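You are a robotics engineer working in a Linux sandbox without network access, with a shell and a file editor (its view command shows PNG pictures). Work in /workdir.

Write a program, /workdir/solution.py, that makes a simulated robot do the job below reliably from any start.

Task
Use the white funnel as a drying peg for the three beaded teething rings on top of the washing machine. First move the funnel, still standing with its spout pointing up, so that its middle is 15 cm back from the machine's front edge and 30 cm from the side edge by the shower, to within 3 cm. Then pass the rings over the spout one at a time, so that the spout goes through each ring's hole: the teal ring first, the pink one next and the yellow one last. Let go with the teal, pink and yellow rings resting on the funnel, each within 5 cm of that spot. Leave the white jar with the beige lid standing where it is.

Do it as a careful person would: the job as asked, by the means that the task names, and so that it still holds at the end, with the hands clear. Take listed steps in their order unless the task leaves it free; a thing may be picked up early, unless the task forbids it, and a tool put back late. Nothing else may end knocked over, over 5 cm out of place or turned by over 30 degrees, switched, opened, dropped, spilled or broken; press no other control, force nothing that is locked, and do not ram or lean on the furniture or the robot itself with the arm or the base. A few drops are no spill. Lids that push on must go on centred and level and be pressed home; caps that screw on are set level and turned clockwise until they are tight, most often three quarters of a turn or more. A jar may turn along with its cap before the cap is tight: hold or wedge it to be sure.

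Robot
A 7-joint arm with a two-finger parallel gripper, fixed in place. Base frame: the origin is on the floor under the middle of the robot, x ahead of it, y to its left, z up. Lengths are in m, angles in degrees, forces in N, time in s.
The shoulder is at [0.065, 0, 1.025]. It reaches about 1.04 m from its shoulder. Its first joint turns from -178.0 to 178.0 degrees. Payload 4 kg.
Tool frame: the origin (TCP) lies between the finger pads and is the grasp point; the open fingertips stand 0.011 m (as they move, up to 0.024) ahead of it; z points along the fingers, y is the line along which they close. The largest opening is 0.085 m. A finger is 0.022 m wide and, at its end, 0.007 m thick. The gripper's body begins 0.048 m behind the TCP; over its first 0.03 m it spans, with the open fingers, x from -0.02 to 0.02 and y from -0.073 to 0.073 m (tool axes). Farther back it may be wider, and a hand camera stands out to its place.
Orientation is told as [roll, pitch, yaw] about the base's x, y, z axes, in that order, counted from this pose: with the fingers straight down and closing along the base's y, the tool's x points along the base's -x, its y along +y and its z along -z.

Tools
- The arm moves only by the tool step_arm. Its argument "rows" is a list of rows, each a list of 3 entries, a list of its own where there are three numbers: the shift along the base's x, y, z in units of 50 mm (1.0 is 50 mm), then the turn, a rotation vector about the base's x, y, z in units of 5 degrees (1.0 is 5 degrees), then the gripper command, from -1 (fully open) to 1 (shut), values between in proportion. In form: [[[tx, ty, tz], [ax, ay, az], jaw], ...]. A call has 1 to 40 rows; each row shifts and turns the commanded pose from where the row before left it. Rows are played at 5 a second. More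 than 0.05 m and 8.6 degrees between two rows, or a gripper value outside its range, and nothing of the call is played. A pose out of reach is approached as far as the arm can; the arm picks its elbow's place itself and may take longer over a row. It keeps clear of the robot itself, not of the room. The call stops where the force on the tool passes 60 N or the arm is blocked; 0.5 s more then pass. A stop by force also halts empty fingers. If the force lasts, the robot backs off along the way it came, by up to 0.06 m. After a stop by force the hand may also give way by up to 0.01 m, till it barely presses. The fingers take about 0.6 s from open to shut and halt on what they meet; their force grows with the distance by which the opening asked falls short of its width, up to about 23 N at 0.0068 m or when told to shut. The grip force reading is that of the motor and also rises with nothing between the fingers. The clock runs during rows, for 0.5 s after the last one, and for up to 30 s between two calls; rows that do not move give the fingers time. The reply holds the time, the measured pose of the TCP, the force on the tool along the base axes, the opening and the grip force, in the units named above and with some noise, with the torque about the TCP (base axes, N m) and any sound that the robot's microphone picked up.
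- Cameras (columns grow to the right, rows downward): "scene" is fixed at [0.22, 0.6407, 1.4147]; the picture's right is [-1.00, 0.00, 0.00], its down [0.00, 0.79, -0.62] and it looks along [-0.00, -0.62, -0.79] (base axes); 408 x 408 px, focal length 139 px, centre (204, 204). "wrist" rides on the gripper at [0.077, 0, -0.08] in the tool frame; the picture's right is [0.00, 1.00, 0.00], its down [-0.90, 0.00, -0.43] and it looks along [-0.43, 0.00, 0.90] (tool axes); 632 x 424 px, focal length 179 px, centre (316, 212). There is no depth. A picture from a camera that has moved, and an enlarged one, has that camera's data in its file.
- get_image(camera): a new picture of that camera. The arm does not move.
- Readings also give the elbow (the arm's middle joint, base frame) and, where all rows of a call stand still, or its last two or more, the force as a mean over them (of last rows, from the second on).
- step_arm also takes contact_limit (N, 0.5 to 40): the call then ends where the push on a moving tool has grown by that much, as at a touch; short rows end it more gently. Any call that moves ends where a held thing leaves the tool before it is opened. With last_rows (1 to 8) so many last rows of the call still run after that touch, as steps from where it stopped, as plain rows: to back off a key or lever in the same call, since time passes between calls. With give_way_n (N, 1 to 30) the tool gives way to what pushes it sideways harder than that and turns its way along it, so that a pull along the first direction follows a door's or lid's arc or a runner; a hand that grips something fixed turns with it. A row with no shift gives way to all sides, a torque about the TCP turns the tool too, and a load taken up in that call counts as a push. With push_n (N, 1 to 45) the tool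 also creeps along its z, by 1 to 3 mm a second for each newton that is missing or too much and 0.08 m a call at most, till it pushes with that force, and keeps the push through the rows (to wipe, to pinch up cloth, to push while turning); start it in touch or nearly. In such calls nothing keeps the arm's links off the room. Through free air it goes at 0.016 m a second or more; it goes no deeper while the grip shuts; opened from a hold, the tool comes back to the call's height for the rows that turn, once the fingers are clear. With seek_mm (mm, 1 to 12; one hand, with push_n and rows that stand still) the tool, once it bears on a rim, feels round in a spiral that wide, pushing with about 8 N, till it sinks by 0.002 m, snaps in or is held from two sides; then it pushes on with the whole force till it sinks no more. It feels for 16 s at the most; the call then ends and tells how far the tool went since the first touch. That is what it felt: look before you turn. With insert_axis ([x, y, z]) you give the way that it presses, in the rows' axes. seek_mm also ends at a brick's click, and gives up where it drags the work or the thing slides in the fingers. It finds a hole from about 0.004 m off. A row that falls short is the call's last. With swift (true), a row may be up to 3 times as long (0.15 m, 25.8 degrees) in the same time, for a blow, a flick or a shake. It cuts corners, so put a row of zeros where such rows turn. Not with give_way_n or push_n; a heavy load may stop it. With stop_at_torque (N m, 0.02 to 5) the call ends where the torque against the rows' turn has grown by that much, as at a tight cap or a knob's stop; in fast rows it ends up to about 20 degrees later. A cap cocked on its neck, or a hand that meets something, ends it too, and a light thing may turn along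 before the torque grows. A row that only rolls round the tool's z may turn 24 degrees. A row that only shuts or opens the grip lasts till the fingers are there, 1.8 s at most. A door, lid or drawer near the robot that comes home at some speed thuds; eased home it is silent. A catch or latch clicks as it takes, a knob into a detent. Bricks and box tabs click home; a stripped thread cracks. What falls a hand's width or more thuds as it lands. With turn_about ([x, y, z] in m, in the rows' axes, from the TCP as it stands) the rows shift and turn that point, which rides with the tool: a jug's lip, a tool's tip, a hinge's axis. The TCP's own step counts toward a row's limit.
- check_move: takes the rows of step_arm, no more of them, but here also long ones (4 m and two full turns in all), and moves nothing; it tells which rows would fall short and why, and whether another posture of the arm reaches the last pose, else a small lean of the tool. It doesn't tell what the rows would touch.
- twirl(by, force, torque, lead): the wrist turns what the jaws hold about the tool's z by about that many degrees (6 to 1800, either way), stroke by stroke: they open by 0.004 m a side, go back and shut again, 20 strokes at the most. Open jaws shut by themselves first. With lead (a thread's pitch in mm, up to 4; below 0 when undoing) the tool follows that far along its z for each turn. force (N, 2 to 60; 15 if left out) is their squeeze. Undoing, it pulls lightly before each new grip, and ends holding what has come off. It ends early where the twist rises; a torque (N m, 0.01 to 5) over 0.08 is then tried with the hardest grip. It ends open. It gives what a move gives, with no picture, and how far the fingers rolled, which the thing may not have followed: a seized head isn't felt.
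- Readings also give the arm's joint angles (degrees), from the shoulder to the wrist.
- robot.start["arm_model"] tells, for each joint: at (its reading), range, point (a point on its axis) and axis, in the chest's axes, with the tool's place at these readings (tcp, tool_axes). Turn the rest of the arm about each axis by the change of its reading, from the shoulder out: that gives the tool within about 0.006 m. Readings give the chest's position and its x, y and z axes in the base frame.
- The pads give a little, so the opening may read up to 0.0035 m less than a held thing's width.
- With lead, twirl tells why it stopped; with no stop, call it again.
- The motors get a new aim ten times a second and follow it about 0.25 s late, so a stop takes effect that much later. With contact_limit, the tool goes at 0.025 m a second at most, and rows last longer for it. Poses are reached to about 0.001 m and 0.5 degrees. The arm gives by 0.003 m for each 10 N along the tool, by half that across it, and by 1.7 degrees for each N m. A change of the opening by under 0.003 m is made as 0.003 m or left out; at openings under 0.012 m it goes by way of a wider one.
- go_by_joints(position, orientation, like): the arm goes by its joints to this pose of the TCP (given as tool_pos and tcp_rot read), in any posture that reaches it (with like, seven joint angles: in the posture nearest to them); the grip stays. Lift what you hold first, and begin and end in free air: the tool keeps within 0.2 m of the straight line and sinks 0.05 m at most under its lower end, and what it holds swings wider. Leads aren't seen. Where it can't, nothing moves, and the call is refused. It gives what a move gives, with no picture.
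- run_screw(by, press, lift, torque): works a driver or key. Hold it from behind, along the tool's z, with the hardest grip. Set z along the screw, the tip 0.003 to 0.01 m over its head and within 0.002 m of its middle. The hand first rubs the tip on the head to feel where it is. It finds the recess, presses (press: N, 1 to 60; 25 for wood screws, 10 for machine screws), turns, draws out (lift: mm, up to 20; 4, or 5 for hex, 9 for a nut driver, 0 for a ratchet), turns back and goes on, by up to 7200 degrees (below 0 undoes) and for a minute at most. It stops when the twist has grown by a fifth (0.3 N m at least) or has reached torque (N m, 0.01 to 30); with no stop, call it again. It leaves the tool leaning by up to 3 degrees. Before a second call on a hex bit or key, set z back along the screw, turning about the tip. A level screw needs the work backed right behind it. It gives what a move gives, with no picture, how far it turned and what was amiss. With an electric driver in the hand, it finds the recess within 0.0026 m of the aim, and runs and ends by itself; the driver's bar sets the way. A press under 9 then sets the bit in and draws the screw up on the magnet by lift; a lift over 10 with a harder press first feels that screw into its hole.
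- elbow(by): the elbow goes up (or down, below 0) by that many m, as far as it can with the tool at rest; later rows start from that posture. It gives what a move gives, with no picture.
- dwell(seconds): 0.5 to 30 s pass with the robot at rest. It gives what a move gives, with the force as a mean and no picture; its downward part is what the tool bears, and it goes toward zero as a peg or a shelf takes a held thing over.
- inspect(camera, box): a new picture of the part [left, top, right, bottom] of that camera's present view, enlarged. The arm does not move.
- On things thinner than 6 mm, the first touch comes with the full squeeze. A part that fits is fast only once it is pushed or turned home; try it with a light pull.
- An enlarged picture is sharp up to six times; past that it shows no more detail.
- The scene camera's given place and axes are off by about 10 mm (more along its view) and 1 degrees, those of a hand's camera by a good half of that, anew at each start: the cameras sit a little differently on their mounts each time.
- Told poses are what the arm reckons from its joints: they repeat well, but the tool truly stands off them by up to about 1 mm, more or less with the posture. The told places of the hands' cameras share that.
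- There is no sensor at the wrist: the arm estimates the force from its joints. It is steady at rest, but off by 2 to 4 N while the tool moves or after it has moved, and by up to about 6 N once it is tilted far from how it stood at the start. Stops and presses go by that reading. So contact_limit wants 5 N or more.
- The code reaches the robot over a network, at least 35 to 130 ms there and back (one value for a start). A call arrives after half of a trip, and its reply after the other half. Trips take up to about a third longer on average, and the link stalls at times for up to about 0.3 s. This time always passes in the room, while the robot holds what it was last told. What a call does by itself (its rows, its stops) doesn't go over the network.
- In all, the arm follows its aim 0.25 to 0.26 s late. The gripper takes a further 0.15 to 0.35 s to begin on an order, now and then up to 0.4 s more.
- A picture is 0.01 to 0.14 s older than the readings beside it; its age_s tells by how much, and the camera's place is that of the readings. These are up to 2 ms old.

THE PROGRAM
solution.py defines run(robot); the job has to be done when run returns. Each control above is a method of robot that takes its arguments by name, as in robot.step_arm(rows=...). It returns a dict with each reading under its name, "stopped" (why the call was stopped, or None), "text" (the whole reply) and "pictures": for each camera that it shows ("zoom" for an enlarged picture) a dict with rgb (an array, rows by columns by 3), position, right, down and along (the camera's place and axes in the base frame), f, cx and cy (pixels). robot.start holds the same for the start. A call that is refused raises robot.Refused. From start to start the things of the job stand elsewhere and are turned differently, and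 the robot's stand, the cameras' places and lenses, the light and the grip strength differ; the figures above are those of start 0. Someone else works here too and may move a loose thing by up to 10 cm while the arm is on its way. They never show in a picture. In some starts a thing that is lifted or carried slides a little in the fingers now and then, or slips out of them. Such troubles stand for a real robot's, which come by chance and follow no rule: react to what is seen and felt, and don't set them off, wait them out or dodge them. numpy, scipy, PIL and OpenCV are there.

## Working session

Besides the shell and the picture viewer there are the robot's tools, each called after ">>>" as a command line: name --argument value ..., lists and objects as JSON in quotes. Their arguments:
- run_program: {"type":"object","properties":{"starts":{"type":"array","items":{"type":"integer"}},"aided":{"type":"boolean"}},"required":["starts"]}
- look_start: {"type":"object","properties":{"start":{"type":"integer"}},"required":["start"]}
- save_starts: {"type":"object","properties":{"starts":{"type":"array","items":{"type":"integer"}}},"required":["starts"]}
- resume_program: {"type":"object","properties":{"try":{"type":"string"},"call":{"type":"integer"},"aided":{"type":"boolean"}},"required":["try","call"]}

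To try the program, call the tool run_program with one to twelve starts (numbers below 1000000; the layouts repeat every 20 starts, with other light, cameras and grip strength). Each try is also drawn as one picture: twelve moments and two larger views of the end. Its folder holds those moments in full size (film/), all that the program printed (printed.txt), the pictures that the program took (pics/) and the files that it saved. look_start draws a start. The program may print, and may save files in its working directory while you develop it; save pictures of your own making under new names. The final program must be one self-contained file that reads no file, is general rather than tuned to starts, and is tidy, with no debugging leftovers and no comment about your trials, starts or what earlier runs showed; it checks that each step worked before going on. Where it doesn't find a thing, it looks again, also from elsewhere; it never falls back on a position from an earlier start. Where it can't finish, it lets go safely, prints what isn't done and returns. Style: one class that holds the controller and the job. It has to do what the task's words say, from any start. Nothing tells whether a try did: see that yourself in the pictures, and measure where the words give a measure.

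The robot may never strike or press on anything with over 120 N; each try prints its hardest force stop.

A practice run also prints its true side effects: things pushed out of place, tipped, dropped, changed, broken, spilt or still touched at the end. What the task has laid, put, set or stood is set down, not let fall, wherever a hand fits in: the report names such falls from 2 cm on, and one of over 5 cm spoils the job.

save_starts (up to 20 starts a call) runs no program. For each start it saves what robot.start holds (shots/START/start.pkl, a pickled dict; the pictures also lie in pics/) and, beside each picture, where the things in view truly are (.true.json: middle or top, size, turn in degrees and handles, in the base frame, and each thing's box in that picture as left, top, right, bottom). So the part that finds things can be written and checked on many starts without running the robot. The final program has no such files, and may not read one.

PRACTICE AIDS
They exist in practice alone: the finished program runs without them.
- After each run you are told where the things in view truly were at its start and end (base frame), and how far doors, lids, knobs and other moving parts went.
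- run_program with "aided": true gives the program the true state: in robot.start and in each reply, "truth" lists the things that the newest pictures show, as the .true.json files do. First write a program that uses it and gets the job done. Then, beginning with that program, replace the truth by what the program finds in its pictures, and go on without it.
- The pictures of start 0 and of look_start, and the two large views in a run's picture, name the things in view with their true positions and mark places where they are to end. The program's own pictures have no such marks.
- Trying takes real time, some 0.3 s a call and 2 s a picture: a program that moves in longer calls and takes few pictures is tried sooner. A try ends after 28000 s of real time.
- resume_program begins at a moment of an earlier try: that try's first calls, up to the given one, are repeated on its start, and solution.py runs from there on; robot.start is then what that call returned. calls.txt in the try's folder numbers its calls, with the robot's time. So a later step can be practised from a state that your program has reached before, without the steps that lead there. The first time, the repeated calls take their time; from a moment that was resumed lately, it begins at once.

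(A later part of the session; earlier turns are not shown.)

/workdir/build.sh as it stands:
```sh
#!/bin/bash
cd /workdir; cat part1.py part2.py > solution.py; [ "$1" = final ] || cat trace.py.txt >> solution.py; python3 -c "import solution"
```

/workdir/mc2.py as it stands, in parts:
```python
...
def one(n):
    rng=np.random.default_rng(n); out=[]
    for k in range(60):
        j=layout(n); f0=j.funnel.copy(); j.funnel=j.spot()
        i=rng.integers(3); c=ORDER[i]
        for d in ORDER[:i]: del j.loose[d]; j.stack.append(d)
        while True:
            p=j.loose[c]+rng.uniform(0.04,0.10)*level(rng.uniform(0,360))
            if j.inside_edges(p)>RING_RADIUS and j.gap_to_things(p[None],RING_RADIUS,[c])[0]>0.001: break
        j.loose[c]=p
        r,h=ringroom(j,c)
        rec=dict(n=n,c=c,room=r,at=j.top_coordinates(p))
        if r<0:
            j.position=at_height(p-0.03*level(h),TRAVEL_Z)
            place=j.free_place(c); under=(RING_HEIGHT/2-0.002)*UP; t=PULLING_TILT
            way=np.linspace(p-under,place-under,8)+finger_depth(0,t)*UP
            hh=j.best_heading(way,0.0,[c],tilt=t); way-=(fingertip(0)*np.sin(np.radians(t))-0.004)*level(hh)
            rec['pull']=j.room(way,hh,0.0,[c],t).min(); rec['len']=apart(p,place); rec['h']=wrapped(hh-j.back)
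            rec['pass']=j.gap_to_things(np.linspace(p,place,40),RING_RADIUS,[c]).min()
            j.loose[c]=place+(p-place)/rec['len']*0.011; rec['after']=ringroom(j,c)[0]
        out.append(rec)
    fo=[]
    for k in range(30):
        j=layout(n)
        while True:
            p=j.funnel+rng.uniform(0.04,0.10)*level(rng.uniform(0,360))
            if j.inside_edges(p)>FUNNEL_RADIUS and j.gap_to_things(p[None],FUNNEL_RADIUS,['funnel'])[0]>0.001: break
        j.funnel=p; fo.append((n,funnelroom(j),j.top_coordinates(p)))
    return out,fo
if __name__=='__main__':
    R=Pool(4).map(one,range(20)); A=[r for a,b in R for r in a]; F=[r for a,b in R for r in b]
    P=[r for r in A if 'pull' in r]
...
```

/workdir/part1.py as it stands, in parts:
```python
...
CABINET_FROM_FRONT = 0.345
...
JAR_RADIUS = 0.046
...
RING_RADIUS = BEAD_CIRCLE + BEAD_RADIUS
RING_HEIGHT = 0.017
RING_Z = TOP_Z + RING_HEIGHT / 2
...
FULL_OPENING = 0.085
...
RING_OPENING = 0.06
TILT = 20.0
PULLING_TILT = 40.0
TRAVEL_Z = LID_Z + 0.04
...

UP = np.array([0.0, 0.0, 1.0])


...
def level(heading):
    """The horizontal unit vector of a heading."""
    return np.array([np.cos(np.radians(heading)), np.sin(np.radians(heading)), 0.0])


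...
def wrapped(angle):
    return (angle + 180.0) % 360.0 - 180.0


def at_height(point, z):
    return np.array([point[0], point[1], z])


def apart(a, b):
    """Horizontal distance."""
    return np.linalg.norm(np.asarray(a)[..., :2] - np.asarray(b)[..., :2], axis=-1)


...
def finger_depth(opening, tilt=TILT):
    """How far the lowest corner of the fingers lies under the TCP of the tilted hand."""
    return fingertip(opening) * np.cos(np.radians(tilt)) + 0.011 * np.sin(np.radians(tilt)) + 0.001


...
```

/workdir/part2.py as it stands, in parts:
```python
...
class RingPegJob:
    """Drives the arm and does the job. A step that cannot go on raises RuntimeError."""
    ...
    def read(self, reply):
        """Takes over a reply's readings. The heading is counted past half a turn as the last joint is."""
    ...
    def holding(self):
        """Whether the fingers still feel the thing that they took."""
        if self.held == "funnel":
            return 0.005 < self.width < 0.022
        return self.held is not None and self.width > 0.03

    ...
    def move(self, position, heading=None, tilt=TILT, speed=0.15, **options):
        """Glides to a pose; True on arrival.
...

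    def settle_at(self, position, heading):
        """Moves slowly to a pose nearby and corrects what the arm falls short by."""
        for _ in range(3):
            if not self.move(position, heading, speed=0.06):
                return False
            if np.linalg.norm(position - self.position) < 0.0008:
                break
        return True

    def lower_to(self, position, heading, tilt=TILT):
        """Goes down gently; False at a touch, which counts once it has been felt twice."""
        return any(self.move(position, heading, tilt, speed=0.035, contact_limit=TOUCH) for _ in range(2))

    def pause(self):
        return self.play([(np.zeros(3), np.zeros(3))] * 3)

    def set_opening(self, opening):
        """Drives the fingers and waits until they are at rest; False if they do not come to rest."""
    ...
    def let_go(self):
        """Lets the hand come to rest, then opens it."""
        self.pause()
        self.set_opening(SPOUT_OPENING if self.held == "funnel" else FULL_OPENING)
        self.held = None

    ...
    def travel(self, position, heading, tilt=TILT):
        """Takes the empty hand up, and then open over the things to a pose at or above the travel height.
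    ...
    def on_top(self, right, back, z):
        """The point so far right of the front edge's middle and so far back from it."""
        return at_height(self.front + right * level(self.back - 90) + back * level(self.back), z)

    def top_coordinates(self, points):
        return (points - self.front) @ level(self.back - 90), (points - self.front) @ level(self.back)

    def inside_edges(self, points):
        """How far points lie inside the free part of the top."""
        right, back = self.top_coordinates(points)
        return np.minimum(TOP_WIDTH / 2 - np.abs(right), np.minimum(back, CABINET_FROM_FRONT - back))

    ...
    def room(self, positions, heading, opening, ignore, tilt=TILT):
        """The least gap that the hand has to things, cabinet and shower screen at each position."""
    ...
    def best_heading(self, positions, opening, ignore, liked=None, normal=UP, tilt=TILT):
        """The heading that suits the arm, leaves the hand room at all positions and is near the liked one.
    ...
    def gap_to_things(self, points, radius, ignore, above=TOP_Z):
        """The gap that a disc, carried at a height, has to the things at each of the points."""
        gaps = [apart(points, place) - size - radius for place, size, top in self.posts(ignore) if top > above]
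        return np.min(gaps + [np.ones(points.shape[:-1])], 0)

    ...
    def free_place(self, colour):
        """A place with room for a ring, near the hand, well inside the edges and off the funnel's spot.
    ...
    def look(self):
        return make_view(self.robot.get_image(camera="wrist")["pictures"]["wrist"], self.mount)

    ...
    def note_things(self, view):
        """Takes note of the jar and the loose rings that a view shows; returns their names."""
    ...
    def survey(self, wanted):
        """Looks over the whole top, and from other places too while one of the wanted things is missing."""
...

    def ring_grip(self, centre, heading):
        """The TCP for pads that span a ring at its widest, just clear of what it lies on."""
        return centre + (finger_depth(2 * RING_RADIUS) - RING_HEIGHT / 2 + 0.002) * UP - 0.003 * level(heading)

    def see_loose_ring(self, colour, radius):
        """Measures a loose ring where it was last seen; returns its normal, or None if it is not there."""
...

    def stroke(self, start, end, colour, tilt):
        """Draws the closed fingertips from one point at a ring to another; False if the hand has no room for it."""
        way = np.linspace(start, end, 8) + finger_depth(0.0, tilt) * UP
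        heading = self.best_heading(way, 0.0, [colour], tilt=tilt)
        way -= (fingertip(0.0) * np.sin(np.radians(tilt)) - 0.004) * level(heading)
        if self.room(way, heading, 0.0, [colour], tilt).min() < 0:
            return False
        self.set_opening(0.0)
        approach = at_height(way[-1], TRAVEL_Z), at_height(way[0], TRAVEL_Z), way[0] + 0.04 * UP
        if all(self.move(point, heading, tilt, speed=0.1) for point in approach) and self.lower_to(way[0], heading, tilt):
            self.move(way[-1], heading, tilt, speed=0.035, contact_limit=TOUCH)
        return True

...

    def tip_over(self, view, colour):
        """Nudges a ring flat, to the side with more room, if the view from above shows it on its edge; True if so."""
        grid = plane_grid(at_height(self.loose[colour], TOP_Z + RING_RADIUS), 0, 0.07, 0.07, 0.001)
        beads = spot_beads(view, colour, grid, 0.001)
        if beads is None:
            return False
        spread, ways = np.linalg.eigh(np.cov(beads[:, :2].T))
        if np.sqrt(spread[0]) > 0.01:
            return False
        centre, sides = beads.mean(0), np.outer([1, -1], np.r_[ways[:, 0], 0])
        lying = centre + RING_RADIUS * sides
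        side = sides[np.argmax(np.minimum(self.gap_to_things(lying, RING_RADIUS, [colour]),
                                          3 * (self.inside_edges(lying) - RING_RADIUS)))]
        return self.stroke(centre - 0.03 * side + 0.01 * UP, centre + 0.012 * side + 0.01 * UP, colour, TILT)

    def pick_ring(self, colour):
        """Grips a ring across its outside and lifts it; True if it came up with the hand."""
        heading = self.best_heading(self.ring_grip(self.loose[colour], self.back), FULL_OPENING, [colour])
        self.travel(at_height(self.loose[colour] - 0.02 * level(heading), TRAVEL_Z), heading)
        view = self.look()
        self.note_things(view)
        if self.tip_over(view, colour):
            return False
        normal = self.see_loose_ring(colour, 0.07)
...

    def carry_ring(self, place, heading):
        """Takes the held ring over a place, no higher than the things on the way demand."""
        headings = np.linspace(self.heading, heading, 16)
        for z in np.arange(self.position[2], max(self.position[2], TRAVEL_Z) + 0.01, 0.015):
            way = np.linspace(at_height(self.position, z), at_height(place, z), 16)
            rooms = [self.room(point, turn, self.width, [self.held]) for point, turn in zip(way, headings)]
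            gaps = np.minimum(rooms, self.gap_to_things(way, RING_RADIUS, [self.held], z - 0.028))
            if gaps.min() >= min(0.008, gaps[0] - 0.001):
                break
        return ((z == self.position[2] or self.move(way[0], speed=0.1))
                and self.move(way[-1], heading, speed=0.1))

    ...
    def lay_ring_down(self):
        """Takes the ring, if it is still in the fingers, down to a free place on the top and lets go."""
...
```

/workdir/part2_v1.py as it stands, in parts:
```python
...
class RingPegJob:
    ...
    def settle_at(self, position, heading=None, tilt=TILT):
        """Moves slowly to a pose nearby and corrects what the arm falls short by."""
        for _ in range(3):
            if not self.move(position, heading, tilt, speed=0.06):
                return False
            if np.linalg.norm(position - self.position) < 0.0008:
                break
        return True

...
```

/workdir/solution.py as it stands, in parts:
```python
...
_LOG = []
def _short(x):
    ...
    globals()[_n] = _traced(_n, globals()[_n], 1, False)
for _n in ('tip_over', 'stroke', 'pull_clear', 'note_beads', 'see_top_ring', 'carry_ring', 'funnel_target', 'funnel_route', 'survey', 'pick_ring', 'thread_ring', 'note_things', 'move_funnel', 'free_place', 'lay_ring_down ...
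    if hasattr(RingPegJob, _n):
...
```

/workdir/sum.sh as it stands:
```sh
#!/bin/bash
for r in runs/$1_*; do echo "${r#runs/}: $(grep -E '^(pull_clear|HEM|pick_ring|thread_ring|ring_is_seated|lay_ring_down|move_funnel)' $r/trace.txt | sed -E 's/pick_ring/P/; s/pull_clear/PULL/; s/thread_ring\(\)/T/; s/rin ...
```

```bash
cd /workdir; for s in 600 602 606 607 619 604; do echo == $s; grep -B2 -E '^stroke' runs/055_start$s/trace.txt | grep -v '^--' | sed -E 's/ w=0.0 g=[0-9.]+//; s/the force on the tool changed by as much as was asked/TOUCH/; s/ t=[0-9.]+//' | cut -c1-200; done
```

```text
== 600
#81 n=40c [0.6454, 0.4117, 0.8794] [0.0, 40.3, 172.3] F[-3.2, 1.9, 3.9] j=[74, 59, 53, 75, -19, 34, -44]  
#82 n=17c [0.6732, 0.3887, 0.8805] [0.1, 40.2, 172.3] F[-2.6, 0.7, 0.7] j=[69, 59, 51, 74, -19, 33, -41] stopped in row 6: TOUCH; the commanded pose now lies on the row's line, as far along as the too
stroke([0.4156, 0.6088, 0.852], [0.7136, 0.3645, 0.852], pink, 40) -> True
#95 n=7c [0.6667, 0.3876, 0.8789] [0.3, 40.1, -147.3] F[-2.5, 1.5, -1.4] j=[34, 44, 3, 89, -12, 7, 11]  
#96 n=10c [0.6382, 0.362, 0.8795] [-0.1, 40.4, -147.6] F[-1.3, 0.7, 0.4] j=[32, 40, 0, 98, -12, 2, 12] stopped in row 6: TOUCH; the commanded pose now lies on the row's line, as far along as the tool 
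stroke([0.6763, 0.3932, 0.852], [0.6308, 0.3527, 0.852], pink, 40) -> True
#142 n=7c [0.3748, 0.3185, 0.8787] [0.0, 40.0, -126.9] F[-1.6, 0.8, -1.2] j=[-3, 36, -58, 139, -43, -30, 61]  
#143 n=40c [0.38, 0.3394, 0.8794] [0.0, 40.0, -126.9] F[-2.4, 0.5, 1.0] j=[2, 36, -56, 136, -45, -30, 62] stopped in row 9: TOUCH; the commanded pose now lies on the row's line, as far along as the to
stroke([0.3817, 0.3278, 0.852], [0.4597, 0.6197, 0.852], yellow, 40) -> True
== 602
#72 n=7c [0.3334, 0.5321, 0.8787] [0.0, 40.2, -83.8] F[-0.6, -0.2, -0.1] j=[23, 44, -40, 104, -14, 11, 63]  
#73 n=17c [0.364, 0.5396, 0.8796] [0.0, 40.3, -83.9] F[-0.2, -0.8, -2.5] j=[22, 46, -39, 99, -13, 15, 63] stopped in row 7: TOUCH; the commanded pose now lies on the row's line, as far along as the to
stroke([0.3324, 0.5435, 0.852], [0.4411, 0.5698, 0.852], pink, 40) -> True
#120 n=7c [0.3268, 0.3627, 0.8779] [-0.1, 39.9, -128.5] F[0.0, -0.5, 0.2] j=[77, 23, 28, 141, 22, -24, -26]  
#121 n=32c [0.4584, 0.4761, 0.8781] [0.3, 40.3, -128.3] F[-0.6, -2.3, -1.9] j=[53, 35, 5, 110, 36, -6, -36] stopped in row 23: TOUCH; the commanded pose now lies on the row's line, as far along as the
stroke([0.3343, 0.3715, 0.852], [0.497, 0.5125, 0.852], yellow, 40) -> True
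== 606
#70 n=7c [0.3515, 0.5497, 0.8785] [-0.3, 40.0, -82.9] F[-1.1, -1.6, -1.1] j=[46, 39, -2, 99, -66, 31, 105]  
#71 n=20c [0.3655, 0.5397, 0.8793] [-0.3, 40.0, -82.9] F[0.1, -3.6, -0.2] j=[44, 39, -2, 99, -65, 32, 106] stopped in row 6: TOUCH; the commanded pose now lies on the row's line, as far along as the t
stroke([0.3502, 0.5614, 0.852], [0.4531, 0.4878, 0.852], pink, 40) -> True
#84 n=7c [0.3587, 0.5426, 0.8785] [0.1, 40.0, -118.5] F[-2.4, -2.3, 0.1] j=[56, 35, -6, 110, -34, -6, 36]  
#85 n=9c [0.337, 0.4962, 0.8809] [0.1, 40.3, -118.5] F[-2.8, -1.2, -0.3] j=[50, 31, -14, 120, -30, -12, 34] stopped in row 9: TOUCH; the commanded pose now lies on the row's line, as far along as the 
stroke([0.3639, 0.5527, 0.852], [0.3421, 0.5042, 0.852], pink, 40) -> True
#132 n=7c [0.2538, 0.376, 0.8783] [0.3, 39.7, 172.1] F[-1.5, 0.0, 0.2] j=[97, 33, 9, 113, 47, 51, -133]  
#133 n=32c [0.2591, 0.3833, 0.8784] [0.3, 39.7, 172.0] F[-2.7, -2.2, 0.4] j=[96, 34, 9, 112, 47, 51, -132] stopped in row 6: TOUCH; the commanded pose now lies on the row's line, as far along as the t
stroke([0.2652, 0.374, 0.852], [0.3966, 0.5444, 0.852], yellow, 40) -> True
== 607
#75 n=7c [0.4072, 0.4868, 0.8786] [0.3, 40.1, -82.5] F[-0.3, 0.7, 0.2] j=[23, 42, -23, 100, -46, 26, 99]  
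#76 n=20c [0.5135, 0.5466, 0.8791] [0.0, 40.3, -83.0] F[-0.2, 0.9, -1.9] j=[29, 52, -13, 72, -38, 42, 87] stopped in row 18: TOUCH; the commanded pose now lies on the row's line, as far along as the t
stroke([0.4064, 0.4983, 0.852], [0.5193, 0.5622, 0.852], pink, 40) -> True
#89 n=7c [0.5021, 0.5453, 0.8785] [-0.1, 40.0, -129.2] F[-2.2, 1.7, -1.0] j=[54, 42, 6, 93, -37, 6, 35]  
#90 n=9c [0.4745, 0.5043, 0.8819] [0.0, 40.3, -128.6] F[-1.8, 0.6, -1.0] j=[48, 37, -3, 104, -35, -1, 37] stopped in row 8: TOUCH; the commanded pose now lies on the row's line, as far along as the to
stroke([0.5097, 0.554, 0.852], [0.4787, 0.508, 0.852], pink, 40) -> True
#135 n=7c [0.3405, 0.362, 0.8786] [0.3, 39.8, -80.8] F[0.6, 1.1, -1.4] j=[0, 36, -40, 122, -50, 20, 114]  
#136 n=40c [0.4791, 0.5933, 0.8792] [-0.1, 40.2, -81.1] F[-1.6, 0.9, -0.7] j=[34, 54, -14, 69, -35, 41, 81]  
stroke([0.339, 0.3735, 0.852], [0.4771, 0.6048, 0.852], yellow, 40) -> True
#149 n=7c [0.466, 0.5882, 0.8789] [0.0, 40.0, -124.5] F[-1.1, 0.9, 0.9] j=[60, 43, 9, 91, -40, 8, 37]  
#150 n=10c [0.4365, 0.5343, 0.8794] [0.0, 40.1, -124.5] F[-0.3, 2.6, 1.3] j=[53, 37, -2, 103, -39, -1, 40]  
stroke([0.4727, 0.5978, 0.852], [0.4435, 0.5435, 0.852], yellow, 40) -> True
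== 619
#71 n=7c [0.4232, 0.583, 0.879] [-0.1, 39.9, -81.9] F[0.2, -0.8, 1.8] j=[39, 47, -9, 82, -46, 35, 89]  
#72 n=8c [0.4647, 0.601, 0.8794] [-0.1, 40.4, -82.3] F[-3.3, 0.2, 2.4] j=[39, 52, -7, 72, -44, 40, 86]  
stroke([0.4218, 0.5937, 0.852], [0.4631, 0.613, 0.852], pink, 40) -> True
#85 n=7c [0.4516, 0.5965, 0.8786] [0.0, 39.9, -128.3] F[0.0, 0.9, 1.4] j=[67, 43, 14, 91, -31, 8, 21]  
#86 n=23c [0.4539, 0.5909, 0.8797] [0.1, 40.2, -128.2] F[-0.2, 1.2, 1.0] j=[66, 43, 13, 92, -31, 7, 21] stopped in row 5: TOUCH; the commanded pose now lies on the row's line, as far along as the tool
stroke([0.4585, 0.6058, 0.852], [0.5153, 0.4669, 0.852], pink, 40) -> True
#99 n=7c [0.454, 0.5921, 0.8782] [0.1, 39.9, -128.2] F[-0.4, 0.8, 1.8] j=[66, 43, 14, 91, -33, 8, 23]  
#100 n=22c [0.4567, 0.5864, 0.879] [0.1, 39.9, -128.2] F[-1.3, 1.3, 2.4] j=[65, 43, 13, 92, -32, 7, 24] stopped in row 5: TOUCH; the commanded pose now lies on the row's line, as far along as the tool
stroke([0.4607, 0.6008, 0.852], [0.5153, 0.4669, 0.852], pink, 40) -> True
#113 n=7c [0.4521, 0.588, 0.8779] [0.1, 39.9, -149.1] F[0.4, 2.0, 2.8] j=[88, 50, 40, 87, -22, 17, -19]  
#114 n=23c [0.5125, 0.4541, 0.8788] [0.0, 40.1, -149.0] F[0.2, 3.6, 2.2] j=[67, 38, 24, 105, -16, 1, -6]  
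stroke([0.4626, 0.5935, 0.852], [0.5224, 0.4598, 0.852], pink, 40) -> True
#160 n=7c [0.4062, 0.4538, 0.8783] [-0.2, 40.2, -80.9] F[0.1, 1.1, 2.7] j=[13, 43, -33, 102, -35, 25, 94]  
#161 n=23c [0.5357, 0.5311, 0.879] [0.5, 40.2, -80.5] F[0.2, 0.1, 3.6] j=[24, 55, -21, 67, -28, 45, 84]  
stroke([0.4044, 0.4652, 0.852], [0.5341, 0.5426, 0.852], yellow, 40) -> True
#174 n=7c [0.5191, 0.5286, 0.8787] [0.1, 40.0, -131.3] F[-1.1, 1.4, 1.0] j=[53, 42, 6, 94, -33, 6, 31]  
#175 n=10c [0.5033, 0.493, 0.8795] [0.1, 40.0, -131.2] F[-0.5, 1.9, 1.7] j=[47, 38, 0, 101, -32, 1, 33] stopped in row 7: TOUCH; the commanded pose now lies on the row's line, as far along as the tool
stroke([0.5275, 0.5369, 0.852], [0.5011, 0.481, 0.852], yellow, 40) -> True
== 604
fit_ring(pink, [0.4254, 0.5587, 0.8585]) -> {centre=[0.426, 0.5598, 0.8618] normal=[-0.0277, 0.016, 0.9995]}
best_heading() -> 45.64
stroke([0.426, 0.5598, 0.852], [0.5593, 0.4464, 0.852], pink, 40) -> False
#86 n=7c [0.4193, 0.5501, 0.8786] [0.2, 40.0, -123.1] F[-0.4, -3.8, -1.6] j=[56, 38, 0, 103, -34, -1, 34]  
#87 n=9c [0.4032, 0.5233, 0.8782] [0.1, 40.0, -123.1] F[-1.6, -0.7, -1.2] j=[53, 35, -5, 109, -33, -5, 34] stopped in row 6: TOUCH; the commanded pose now lies on the row's line, as far along as the t
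stroke([0.4257, 0.5598, 0.852], [0.399, 0.5129, 0.852], pink, 40) -> True
#133 n=7c [0.3051, 0.3771, 0.8788] [-0.3, 39.7, -91.1] F[-1.1, -0.9, -0.8] j=[-3, 38, -55, 130, -10, -2, 62]  
#134 n=36c [0.3447, 0.4859, 0.8789] [0.0, 40.0, -91.4] F[-1.4, -1.1, -1.0] j=[17, 41, -42, 113, -13, 4, 57] stopped in row 18: TOUCH; the commanded pose now lies on the row's line, as far along as the
stroke([0.3046, 0.3885, 0.852], [0.3903, 0.6169, 0.852], yellow, 40) -> True
```

```bash
cd /workdir; export OMP_NUM_THREADS=1 OPENBLAS_NUM_THREADS=1
python3 - <<'E'
s=open('part2.py').read(); old=open('part2_v7.py').read()
def rep(a,b):
    global s
    assert s.count(a)==1,(s.count(a),a)
    s=s.replace(a,b)
def cut(t,a,b): return t[t.index(a):t.index(b)]
new=cut(old,'    def tip_over(','    def pick_ring(')+'''    def grip_ring(self, colour, heading, tilt):
        """Comes down on a ring, measures it from close by and shuts the fingers on it; True if they hold it."""
        centre = self.loose[colour]
        grip = self.ring_grip(centre, heading, tilt)
        if not (self.move(at_height(grip, TRAVEL_Z), heading, tilt)
                and self.move(grip + 0.03 * UP, heading, tilt, speed=0.1)):
            return False
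        if self.see_loose_ring(colour, 0.055) is None or apart(self.loose[colour], centre) > 0.008:
            return False
        grip = self.ring_grip(self.loose[colour], heading, tilt)
        if not (self.settle_at(grip + 0.018 * UP, heading, tilt) and self.lower_to(grip, heading, tilt)):
            return False
        self.held = colour
        self.opening = RING_OPENING
        self.pause()
        self.opening = 0.0
        self.move(grip + 0.004 * UP, heading, tilt)       # the fingertips swing down as they close
        return self.set_opening(0.0) and self.holding()

    def pull_clear(self, colour):
        """Slides a hemmed-in ring to a free place, with the hand tilted further so that it needs less room ahead."""
        way, tilt = np.linspace(self.loose[colour], self.free_place(colour), 8), PULLING_TILT
        heading = self.best_heading(self.ring_grip(way, self.back, tilt), FULL_OPENING, [colour], tilt=tilt)
        grips = self.ring_grip(way, heading, tilt)
        if self.room(grips, heading, FULL_OPENING, [colour], tilt).min() < -0.005:
            raise RuntimeError(f"the hand has no room at the {colour} ring")
        if self.travel(at_height(grips[-1], TRAVEL_Z), heading, tilt) and self.grip_ring(colour, heading, tilt):
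            self.move(grips[-1] + 0.005 * UP, heading, tilt, speed=0.06)

    def pick_ring(self, colour):
        """Grips a ring across its outside and lifts it; True if it came up with the hand."""
        heading = self.best_heading(self.ring_grip(self.loose[colour], self.back), FULL_OPENING, [colour])
        self.travel(at_height(self.loose[colour] - 0.02 * level(heading), TRAVEL_Z), heading)
        view = self.look()
        self.note_things(view)
        if self.tip_over(view, colour):
            return False
        normal = self.see_loose_ring(colour, 0.07)
        if normal is None:
            return False
        centre = self.loose[colour]
        heading = self.best_heading(self.ring_grip(centre, heading), FULL_OPENING, [colour], normal=normal)
        if self.room(self.ring_grip(centre, heading), heading, FULL_OPENING, [colour]) < 0:
            self.pull_clear(colour)
        elif self.grip_ring(colour, heading, TILT):
            self.move(self.position + (RING_HEIGHT + 0.014) * UP, heading, speed=0.05)
            if self.holding():
                return True
        if self.held:
            self.let_go()
        return False

'''
s=s.replace(cut(s,'    def stroke(','    def carry_ring('),new)
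rep('''    def ring_grip(self, centre, heading):
        """The TCP for pads that span a ring at its widest, just clear of what it lies on."""
        return centre + (finger_depth(2 * RING_RADIUS) - RING_HEIGHT / 2 + 0.002) * UP - 0.003 * level(heading)
''','''    def ring_grip(self, centre, heading, tilt=TILT):
        """The TCP for pads that span a ring at its widest, just clear of what it lies on."""
        return centre + (finger_depth(2 * RING_RADIUS, tilt) - RING_HEIGHT / 2 + 0.002) * UP - 0.003 * level(heading)
''')
rep('''    def settle_at(self, position, heading):''','''    def settle_at(self, position, heading, tilt=TILT):''')
rep('''            if not self.move(position, heading, speed=0.06):
                return False
            if np.linalg''','''            if not self.move(position, heading, tilt, speed=0.06):
                return False
            if np.linalg''')
open('part2.py','w').write(s)
m=open('mc2.py').read()
a=m.index("            place=j.free_place(c); under"); b=m.index("            rec['pass']")
m=m[:a]+'''            place=j.free_place(c); t=PULLING_TILT; way=np.linspace(p,place,8)
            hh=j.best_heading(j.ring_grip(way,j.back,t),FULL_OPENING,[c],tilt=t); way=j.ring_grip(way,hh,t)
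            rec['pull']=j.room(way,hh,FULL_OPENING,[c],t).min(); rec['len']=apart(p,place); rec['h']=wrapped(hh-j.back)
'''+m[b:]
m=m.replace("j.loose[c]=place+(p-place)/rec['len']*0.011","j.loose[c]=place").replace("range(30):","range(0):").replace("Pool(4).map(one,range(20))","list(map(one,range(20)))")
m=m.replace("            p=j.loose[c]+rng.uniform(0.04,0.10)*level(rng.uniform(0,360))\n","            p=j.loose[c]+rng.uniform(0.04,0.10)*level(rng.uniform(0,360)) if sys.argv[1]=='near' else j.on_top(rng.uniform(-.3,.3),rng.uniform(0,.345),RING_Z)\n")
open('mc2.py','w').write(m)
E
./build.sh; python3 mc2.py near; python3 mc2.py any
```

```text
1200 room<0 33 room<-5mm 26
pull [0.006 0.01  0.015 0.022 0.022]
len [0.053 0.055 0.065 0.156 0.16 ]
pass [0.034 0.035 0.047 0.123 0.134]
after [0.027 0.027 0.032 0.034 0.034]
h [-32.326 -28.745   9.801  19.295  20.762]
funnel 0 []
1200 room<0 150 room<-5mm 89
pull [-0.048 -0.01   0.008  0.02   0.024]
len [0.021 0.047 0.07  0.183 0.433]
pass [-0.008  0.002  0.032  0.103  0.134]
after [0.003 0.019 0.027 0.033 0.072]
h [-117.447  -72.27   -14.419   21.309   45.324]
{'n': 0, 'c': 'yellow', 'room': -0.027, 'at': [0.261, 0.281], 'pull': -0.048, 'len': 0.433, 'h': -56.166, 'pass': -0.008, 'after': 0.032}
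{'n': 0, 'c': 'yellow', 'room': -0.007, 'at': [0.149, 0.297], 'pull': -0.01, 'len': 0.075, 'h': -66.468, 'pass': 0.031, 'after': 0.023}
{'n': 0, 'c': 'pink', 'room': -0.004, 'at': [0.147, 0.294], 'pull': -0.007, 'len': 0.071, 'h': -66.407, 'pass': 0.031, 'after': 0.027}
{'n': 0, 'c': 'pink', 'room': -0.0, 'at': [0.127, 0.196], 'pull': 0.001, 'len': 0.086, 'h': -37.629, 'pass': 0.007, 'after': 0.027}
{'n': 3, 'c': 'teal', 'room': -0.004, 'at': [-0.004, 0.293], 'pull': 0.001, 'len': 0.084, 'h': -57.163, 'pass': 0.019, 'after': 0.026}
{'n': 3, 'c': 'yellow', 'room': -0.015, 'at': [0.022, 0.304], 'pull': 0.001, 'len': 0.138, 'h': -41.015, 'pass': 0.032, 'after': 0.025}
{'n': 3, 'c': 'teal', 'room': -0.006, 'at': [0.022, 0.296], 'pull': -0.007, 'len': 0.068, 'h': -63.713, 'pass': 0.014, 'after': 0.006}
{'n': 3, 'c': 'teal', 'room': -0.019, 'at': [0.075, 0.308], 'pull': -0.014, 'len': 0.07, 'h': -57.801, 'pass': 0.009, 'after': 0.006}
{'n': 3, 'c': 'pink', 'room': -0.007, 'at': [0.091, 0.199], 'pull': -0.009, 'len': 0.085, 'h': 15.871, 'pass': 0.002, 'after': 0.027}
{'n': 4, 'c': 'yellow', 'room': -0.016, 'at': [0.077, 0.306], 'pull': -0.006, 'len': 0.189, 'h': -51.024, 'pass': 0.02, 'after': 0.026}
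{'n': 4, 'c': 'pink', 'room': -0.003, 'at': [0.08, 0.271], 'pull': -0.002, 'len': 0.182, 'h': -91.12, 'pass': 0.004, 'after': 0.028}
{'n': 5, 'c': 'pink', 'room': -0.018, 'at': [0.257, 0.307], 'pull': -0.01, 'len': 0.183, 'h': 13.809, 'pass': 0.009, 'after': 0.033}
{'n': 5, 'c': 'yellow', 'room': -0.007, 'at': [0.239, 0.276], 'pull': -0.014, 'len': 0.178, 'h': 17.313, 'pass': 0.004, 'after': 0.059}
{'n': 6, 'c': 'pink', 'room': -0.01, 'at': [0.02, 0.3], 'pull': 0.002, 'len': 0.134, 'h': -48.209, 'pass': 0.031, 'after': 0.028}
{'n': 6, 'c': 'pink', 'room': -0.013, 'at': [0.086, 0.302], 'pull': -0.006, 'len': 0.196, 'h': -55.431, 'pass': 0.023, 'after': 0.028}
{'n': 8, 'c': 'pink', 'room': -0.003, 'at': [0.063, 0.223], 'pull': -0.016, 'len': 0.021, 'h': -62.319, 'pass': 0.002, 'after': 0.003}
{'n': 8, 'c': 'pink', 'room': -0.003, 'at': [0.095, 0.183], 'pull': -0.005, 'len': 0.07, 'h': 29.9, 'pass': 0.004, 'after': 0.026}
{'n': 8, 'c': 'yellow', 'room': -0.003, 'at': [0.009, 0.246], 'pull': -0.007, 'len': 0.149, 'h': -94.68, 'pass': 0.001, 'after': 0.032}
{'n': 8, 'c': 'teal', 'room': -0.001, 'at': [0.232, 0.252], 'pull': -0.006, 'len': 0.153, 'h': 17.079, 'pass': 0.006, 'after': 0.072}
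{'n': 9, 'c': 'yellow', 'room': -0.007, 'at': [0.249, 0.297], 'pull': -0.013, 'len': 0.123, 'h': -70.969, 'pass': 0.025, 'after': 0.027}
{'n': 10, 'c': 'yellow', 'room': -0.02, 'at': [0.246, 0.299], 'pull': -0.011, 'len': 0.173, 'h': 15.984, 'pass': 0.006, 'after': 0.058}
{'n': 11, 'c': 'teal', 'room': -0.003, 'at': [0.18, 0.165], 'pull': -0.003, 'len': 0.047, 'h': -117.447, 'pass': 0.004, 'after': 0.027}
{'n': 12, 'c': 'yellow', 'room': -0.006, 'at': [0.117, 0.27], 'pull': -0.002, 'len': 0.052, 'h': 42.73, 'pass': 0.001, 'after': 0.028}
{'n': 12, 'c': 'teal', 'room': -0.001, 'at': [-0.059, 0.29], 'pull': -0.001, 'len': 0.159, 'h': -32.929, 'pass': 0.011, 'after': 0.027}
{'n': 13, 'c': 'yellow', 'room': -0.003, 'at': [0.048, 0.28], 'pull': -0.001, 'len': 0.153, 'h': -78.387, 'pass': 0.005, 'after': 0.025}
{'n': 13, 'c': 'pink', 'room': -0.017, 'at': [0.242, 0.303], 'pull': -0.006, 'len': 0.146, 'h': 16.997, 'pass': 0.013, 'after': 0.027}
{'n': 14, 'c': 'yellow', 'room': -0.002, 'at': [0.077, 0.267], 'pull': -0.008, 'len': 0.179, 'h': -95.978, 'pass': 0.005, 'after': 0.026}
{'n': 14, 'c': 'yellow', 'room': -0.002, 'at': [0.081, 0.241], 'pull': -0.012, 'len': 0.139, 'h': 6.14, 'pass': 0.006, 'after': 0.024}
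{'n': 14, 'c': 'yellow', 'room': -0.004, 'at': [0.101, 0.212], 'pull': -0.002, 'len': 0.073, 'h': 8.786, 'pass': 0.004, 'after': 0.026}
{'n': 15, 'c': 'pink', 'room': -0.011, 'at': [-0.052, 0.301], 'pull': 0.003, 'len': 0.077, 'h': -44.682, 'pass': 0.016, 'after': 0.028}
{'n': 15, 'c': 'yellow', 'room': -0.01, 'at': [-0.046, 0.3], 'pull': -0.002, 'len': 0.081, 'h': -52.99, 'pass': 0.009, 'after': 0.026}
{'n': 15, 'c': 'teal', 'room': -0.008, 'at': [-0.043, 0.298], 'pull': 0.0, 'len': 0.081, 'h': -53.122, 'pass': 0.006, 'after': 0.028}
{'n': 16, 'c': 'pink', 'room': -0.005, 'at': [0.023, 0.294], 'pull': 0.0, 'len': 0.134, 'h': -57.264, 'pass': 0.028, 'after': 0.027}
{'n': 17, 'c': 'yellow', 'room': -0.0, 'at': [0.092, 0.187], 'pull': -0.004, 'len': 0.075, 'h': 45.324, 'pass': 0.005, 'after': 0.025}
{'n': 17, 'c': 'teal', 'room': -0.002, 'at': [0.088, 0.291], 'pull': -0.0, 'len': 0.186, 'h': -24.517, 'pass': 0.008, 'after': 0.025}
{'n': 17, 'c': 'yellow', 'room': -0.013, 'at': [0.097, 0.302], 'pull': -0.007, 'len': 0.206, 'h': -56.961, 'pass': 0.021, 'after': 0.025}
{'n': 17, 'c': 'teal', 'room': -0.001, 'at': [0.105, 0.28], 'pull': 0.003, 'len': 0.047, 'h': -73.334, 'pass': 0.007, 'after': 0.018}
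{'n': 17, 'c': 'yellow', 'room': -0.018, 'at': [0.074, 0.308], 'pull': -0.006, 'len': 0.187, 'h': -47.91, 'pass': 0.026, 'after': 0.025}
{'n': 17, 'c': 'teal', 'room': -0.001, 'at': [0.077, 0.291], 'pull': 0.001, 'len': 0.172, 'h': -20.169, 'pass': 0.008, 'after': 0.025}
{'n': 17, 'c': 'teal', 'room': -0.004, 'at': [0.107, 0.237], 'pull': -0.0, 'len': 0.129, 'h': -30.326, 'pass': 0.002, 'after': 0.025}
{'n': 19, 'c': 'pink', 'room': -0.002, 'at': [0.062, 0.291], 'pull': 0.001, 'len': 0.058, 'h': 13.304, 'pass': 0.033, 'after': 0.026}
{'n': 19, 'c': 'yellow', 'room': -0.014, 'at': [0.027, 0.303], 'pull': -0.001, 'len': 0.142, 'h': -45.408, 'pass': 0.031, 'after': 0.025}
funnel 0 []
```

```bash
cd /workdir; export OMP_NUM_THREADS=1 OPENBLAS_NUM_THREADS=1
python3 - <<'E'
s=open('part2.py').read()
def rep(a,b):
    global s
    assert s.count(a)==1,(s.count(a),a)
    s=s.replace(a,b)
rep("[colour], tilt).min() < -0.005:","[colour], tilt).min() < -MODEL_SLACK:")
rep("heading), heading, FULL_OPENING, [colour]) < 0:\n            self.pull_clear","heading), heading, FULL_OPENING, [colour]) < -MODEL_SLACK:\n            self.pull_clear")
open('part2.py','w').write(s)
s=open('part1.py').read()
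rep('''
UP = np.array''','''
# The shapes that stand for the hand and for the things round it are generous by about this much.
MODEL_SLACK = 0.005

UP = np.array''')
open('part1.py','w').write(s)
E
sed -i "s/'stroke', /'grip_ring', /" trace.py.txt
cat > hem.py.txt <<'E'


_done = set()
_place = RingPegJob.place_ring
def _pull_room(self, a, b, colour):
    way, t = np.linspace(a, b, 8), PULLING_TILT
    h = self.best_heading(self.ring_grip(way, self.back, t), FULL_OPENING, [colour], tilt=t)
    return self.room(self.ring_grip(way, h, t), h, FULL_OPENING, [colour], t).min()
def _pick_room(self, p, colour):
    h = self.best_heading(self.ring_grip(p, self.back), FULL_OPENING, [colour])
    return self.room(self.ring_grip(p, h), h, FULL_OPENING, [colour])
def _hem(self, colour):
    if colour in _done or colour == 'teal':
        return _place(self, colour)
    _done.add(colour)
    rng = np.random.default_rng(int(self.lens['rgb'].sum()) + len(_done))
    target = None
    if colour == 'yellow':
        for a in rng.permutation(np.arange(0, 360, 15)):
            p, q = [at_height(self.jar + (JAR_RADIUS + RING_RADIUS + g) * level(a), RING_Z) for g in (0.004, 0.06)]
            if min(self.inside_edges(np.array([p, q]))) > 0.045 and self.gap_to_things(q[None], RING_RADIUS, [colour])[0] > 0.025 \
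                    and _pick_room(self, q, colour) > 0.01 and _pick_room(self, p, colour) < -0.007 and _pull_room(self, q, p, colour) > 0.002:
                if self.pick_ring(colour):
                    self.free_place = lambda c: q
                    self.lay_ring_down(); del self.free_place
                    self.survey({colour})
                    if apart(self.loose[colour], q) < 0.02: target = p
                break
    if target is None:
        wall = np.array([self.on_top(r, CABINET_FROM_FRONT - RING_RADIUS - 0.001, RING_Z) for r in np.arange(-0.25, 0.26, 0.02)])
        for p in rng.permutation(wall):
            if self.gap_to_things(np.linspace(self.loose[colour], p, 50), RING_RADIUS, [colour]).min() > 0.008 and _pull_room(self, self.loose[colour], p, colour) > 0:
                target = p
                break
    if target is None:
        return
    h = self.best_heading(self.ring_grip(self.loose[colour], self.back), FULL_OPENING, [colour])
    self.travel(at_height(self.loose[colour] - 0.02 * level(h), TRAVEL_Z), h)
    self.see_loose_ring(colour, 0.07)
    self.free_place = lambda c: target
    self.pull_clear(colour); del self.free_place
    if self.held: self.let_go()
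    _LOG.append(f'HEM {colour} to {_short(np.round(self.top_coordinates(target), 2))} jar {apart(target, self.jar) - JAR_RADIUS - RING_RADIUS:.3f}')
RingPegJob.place_ring = _hem
E
./build.sh; cat hem.py.txt >> solution.py; python3 -c "import solution"
```

```text
(no output)
```

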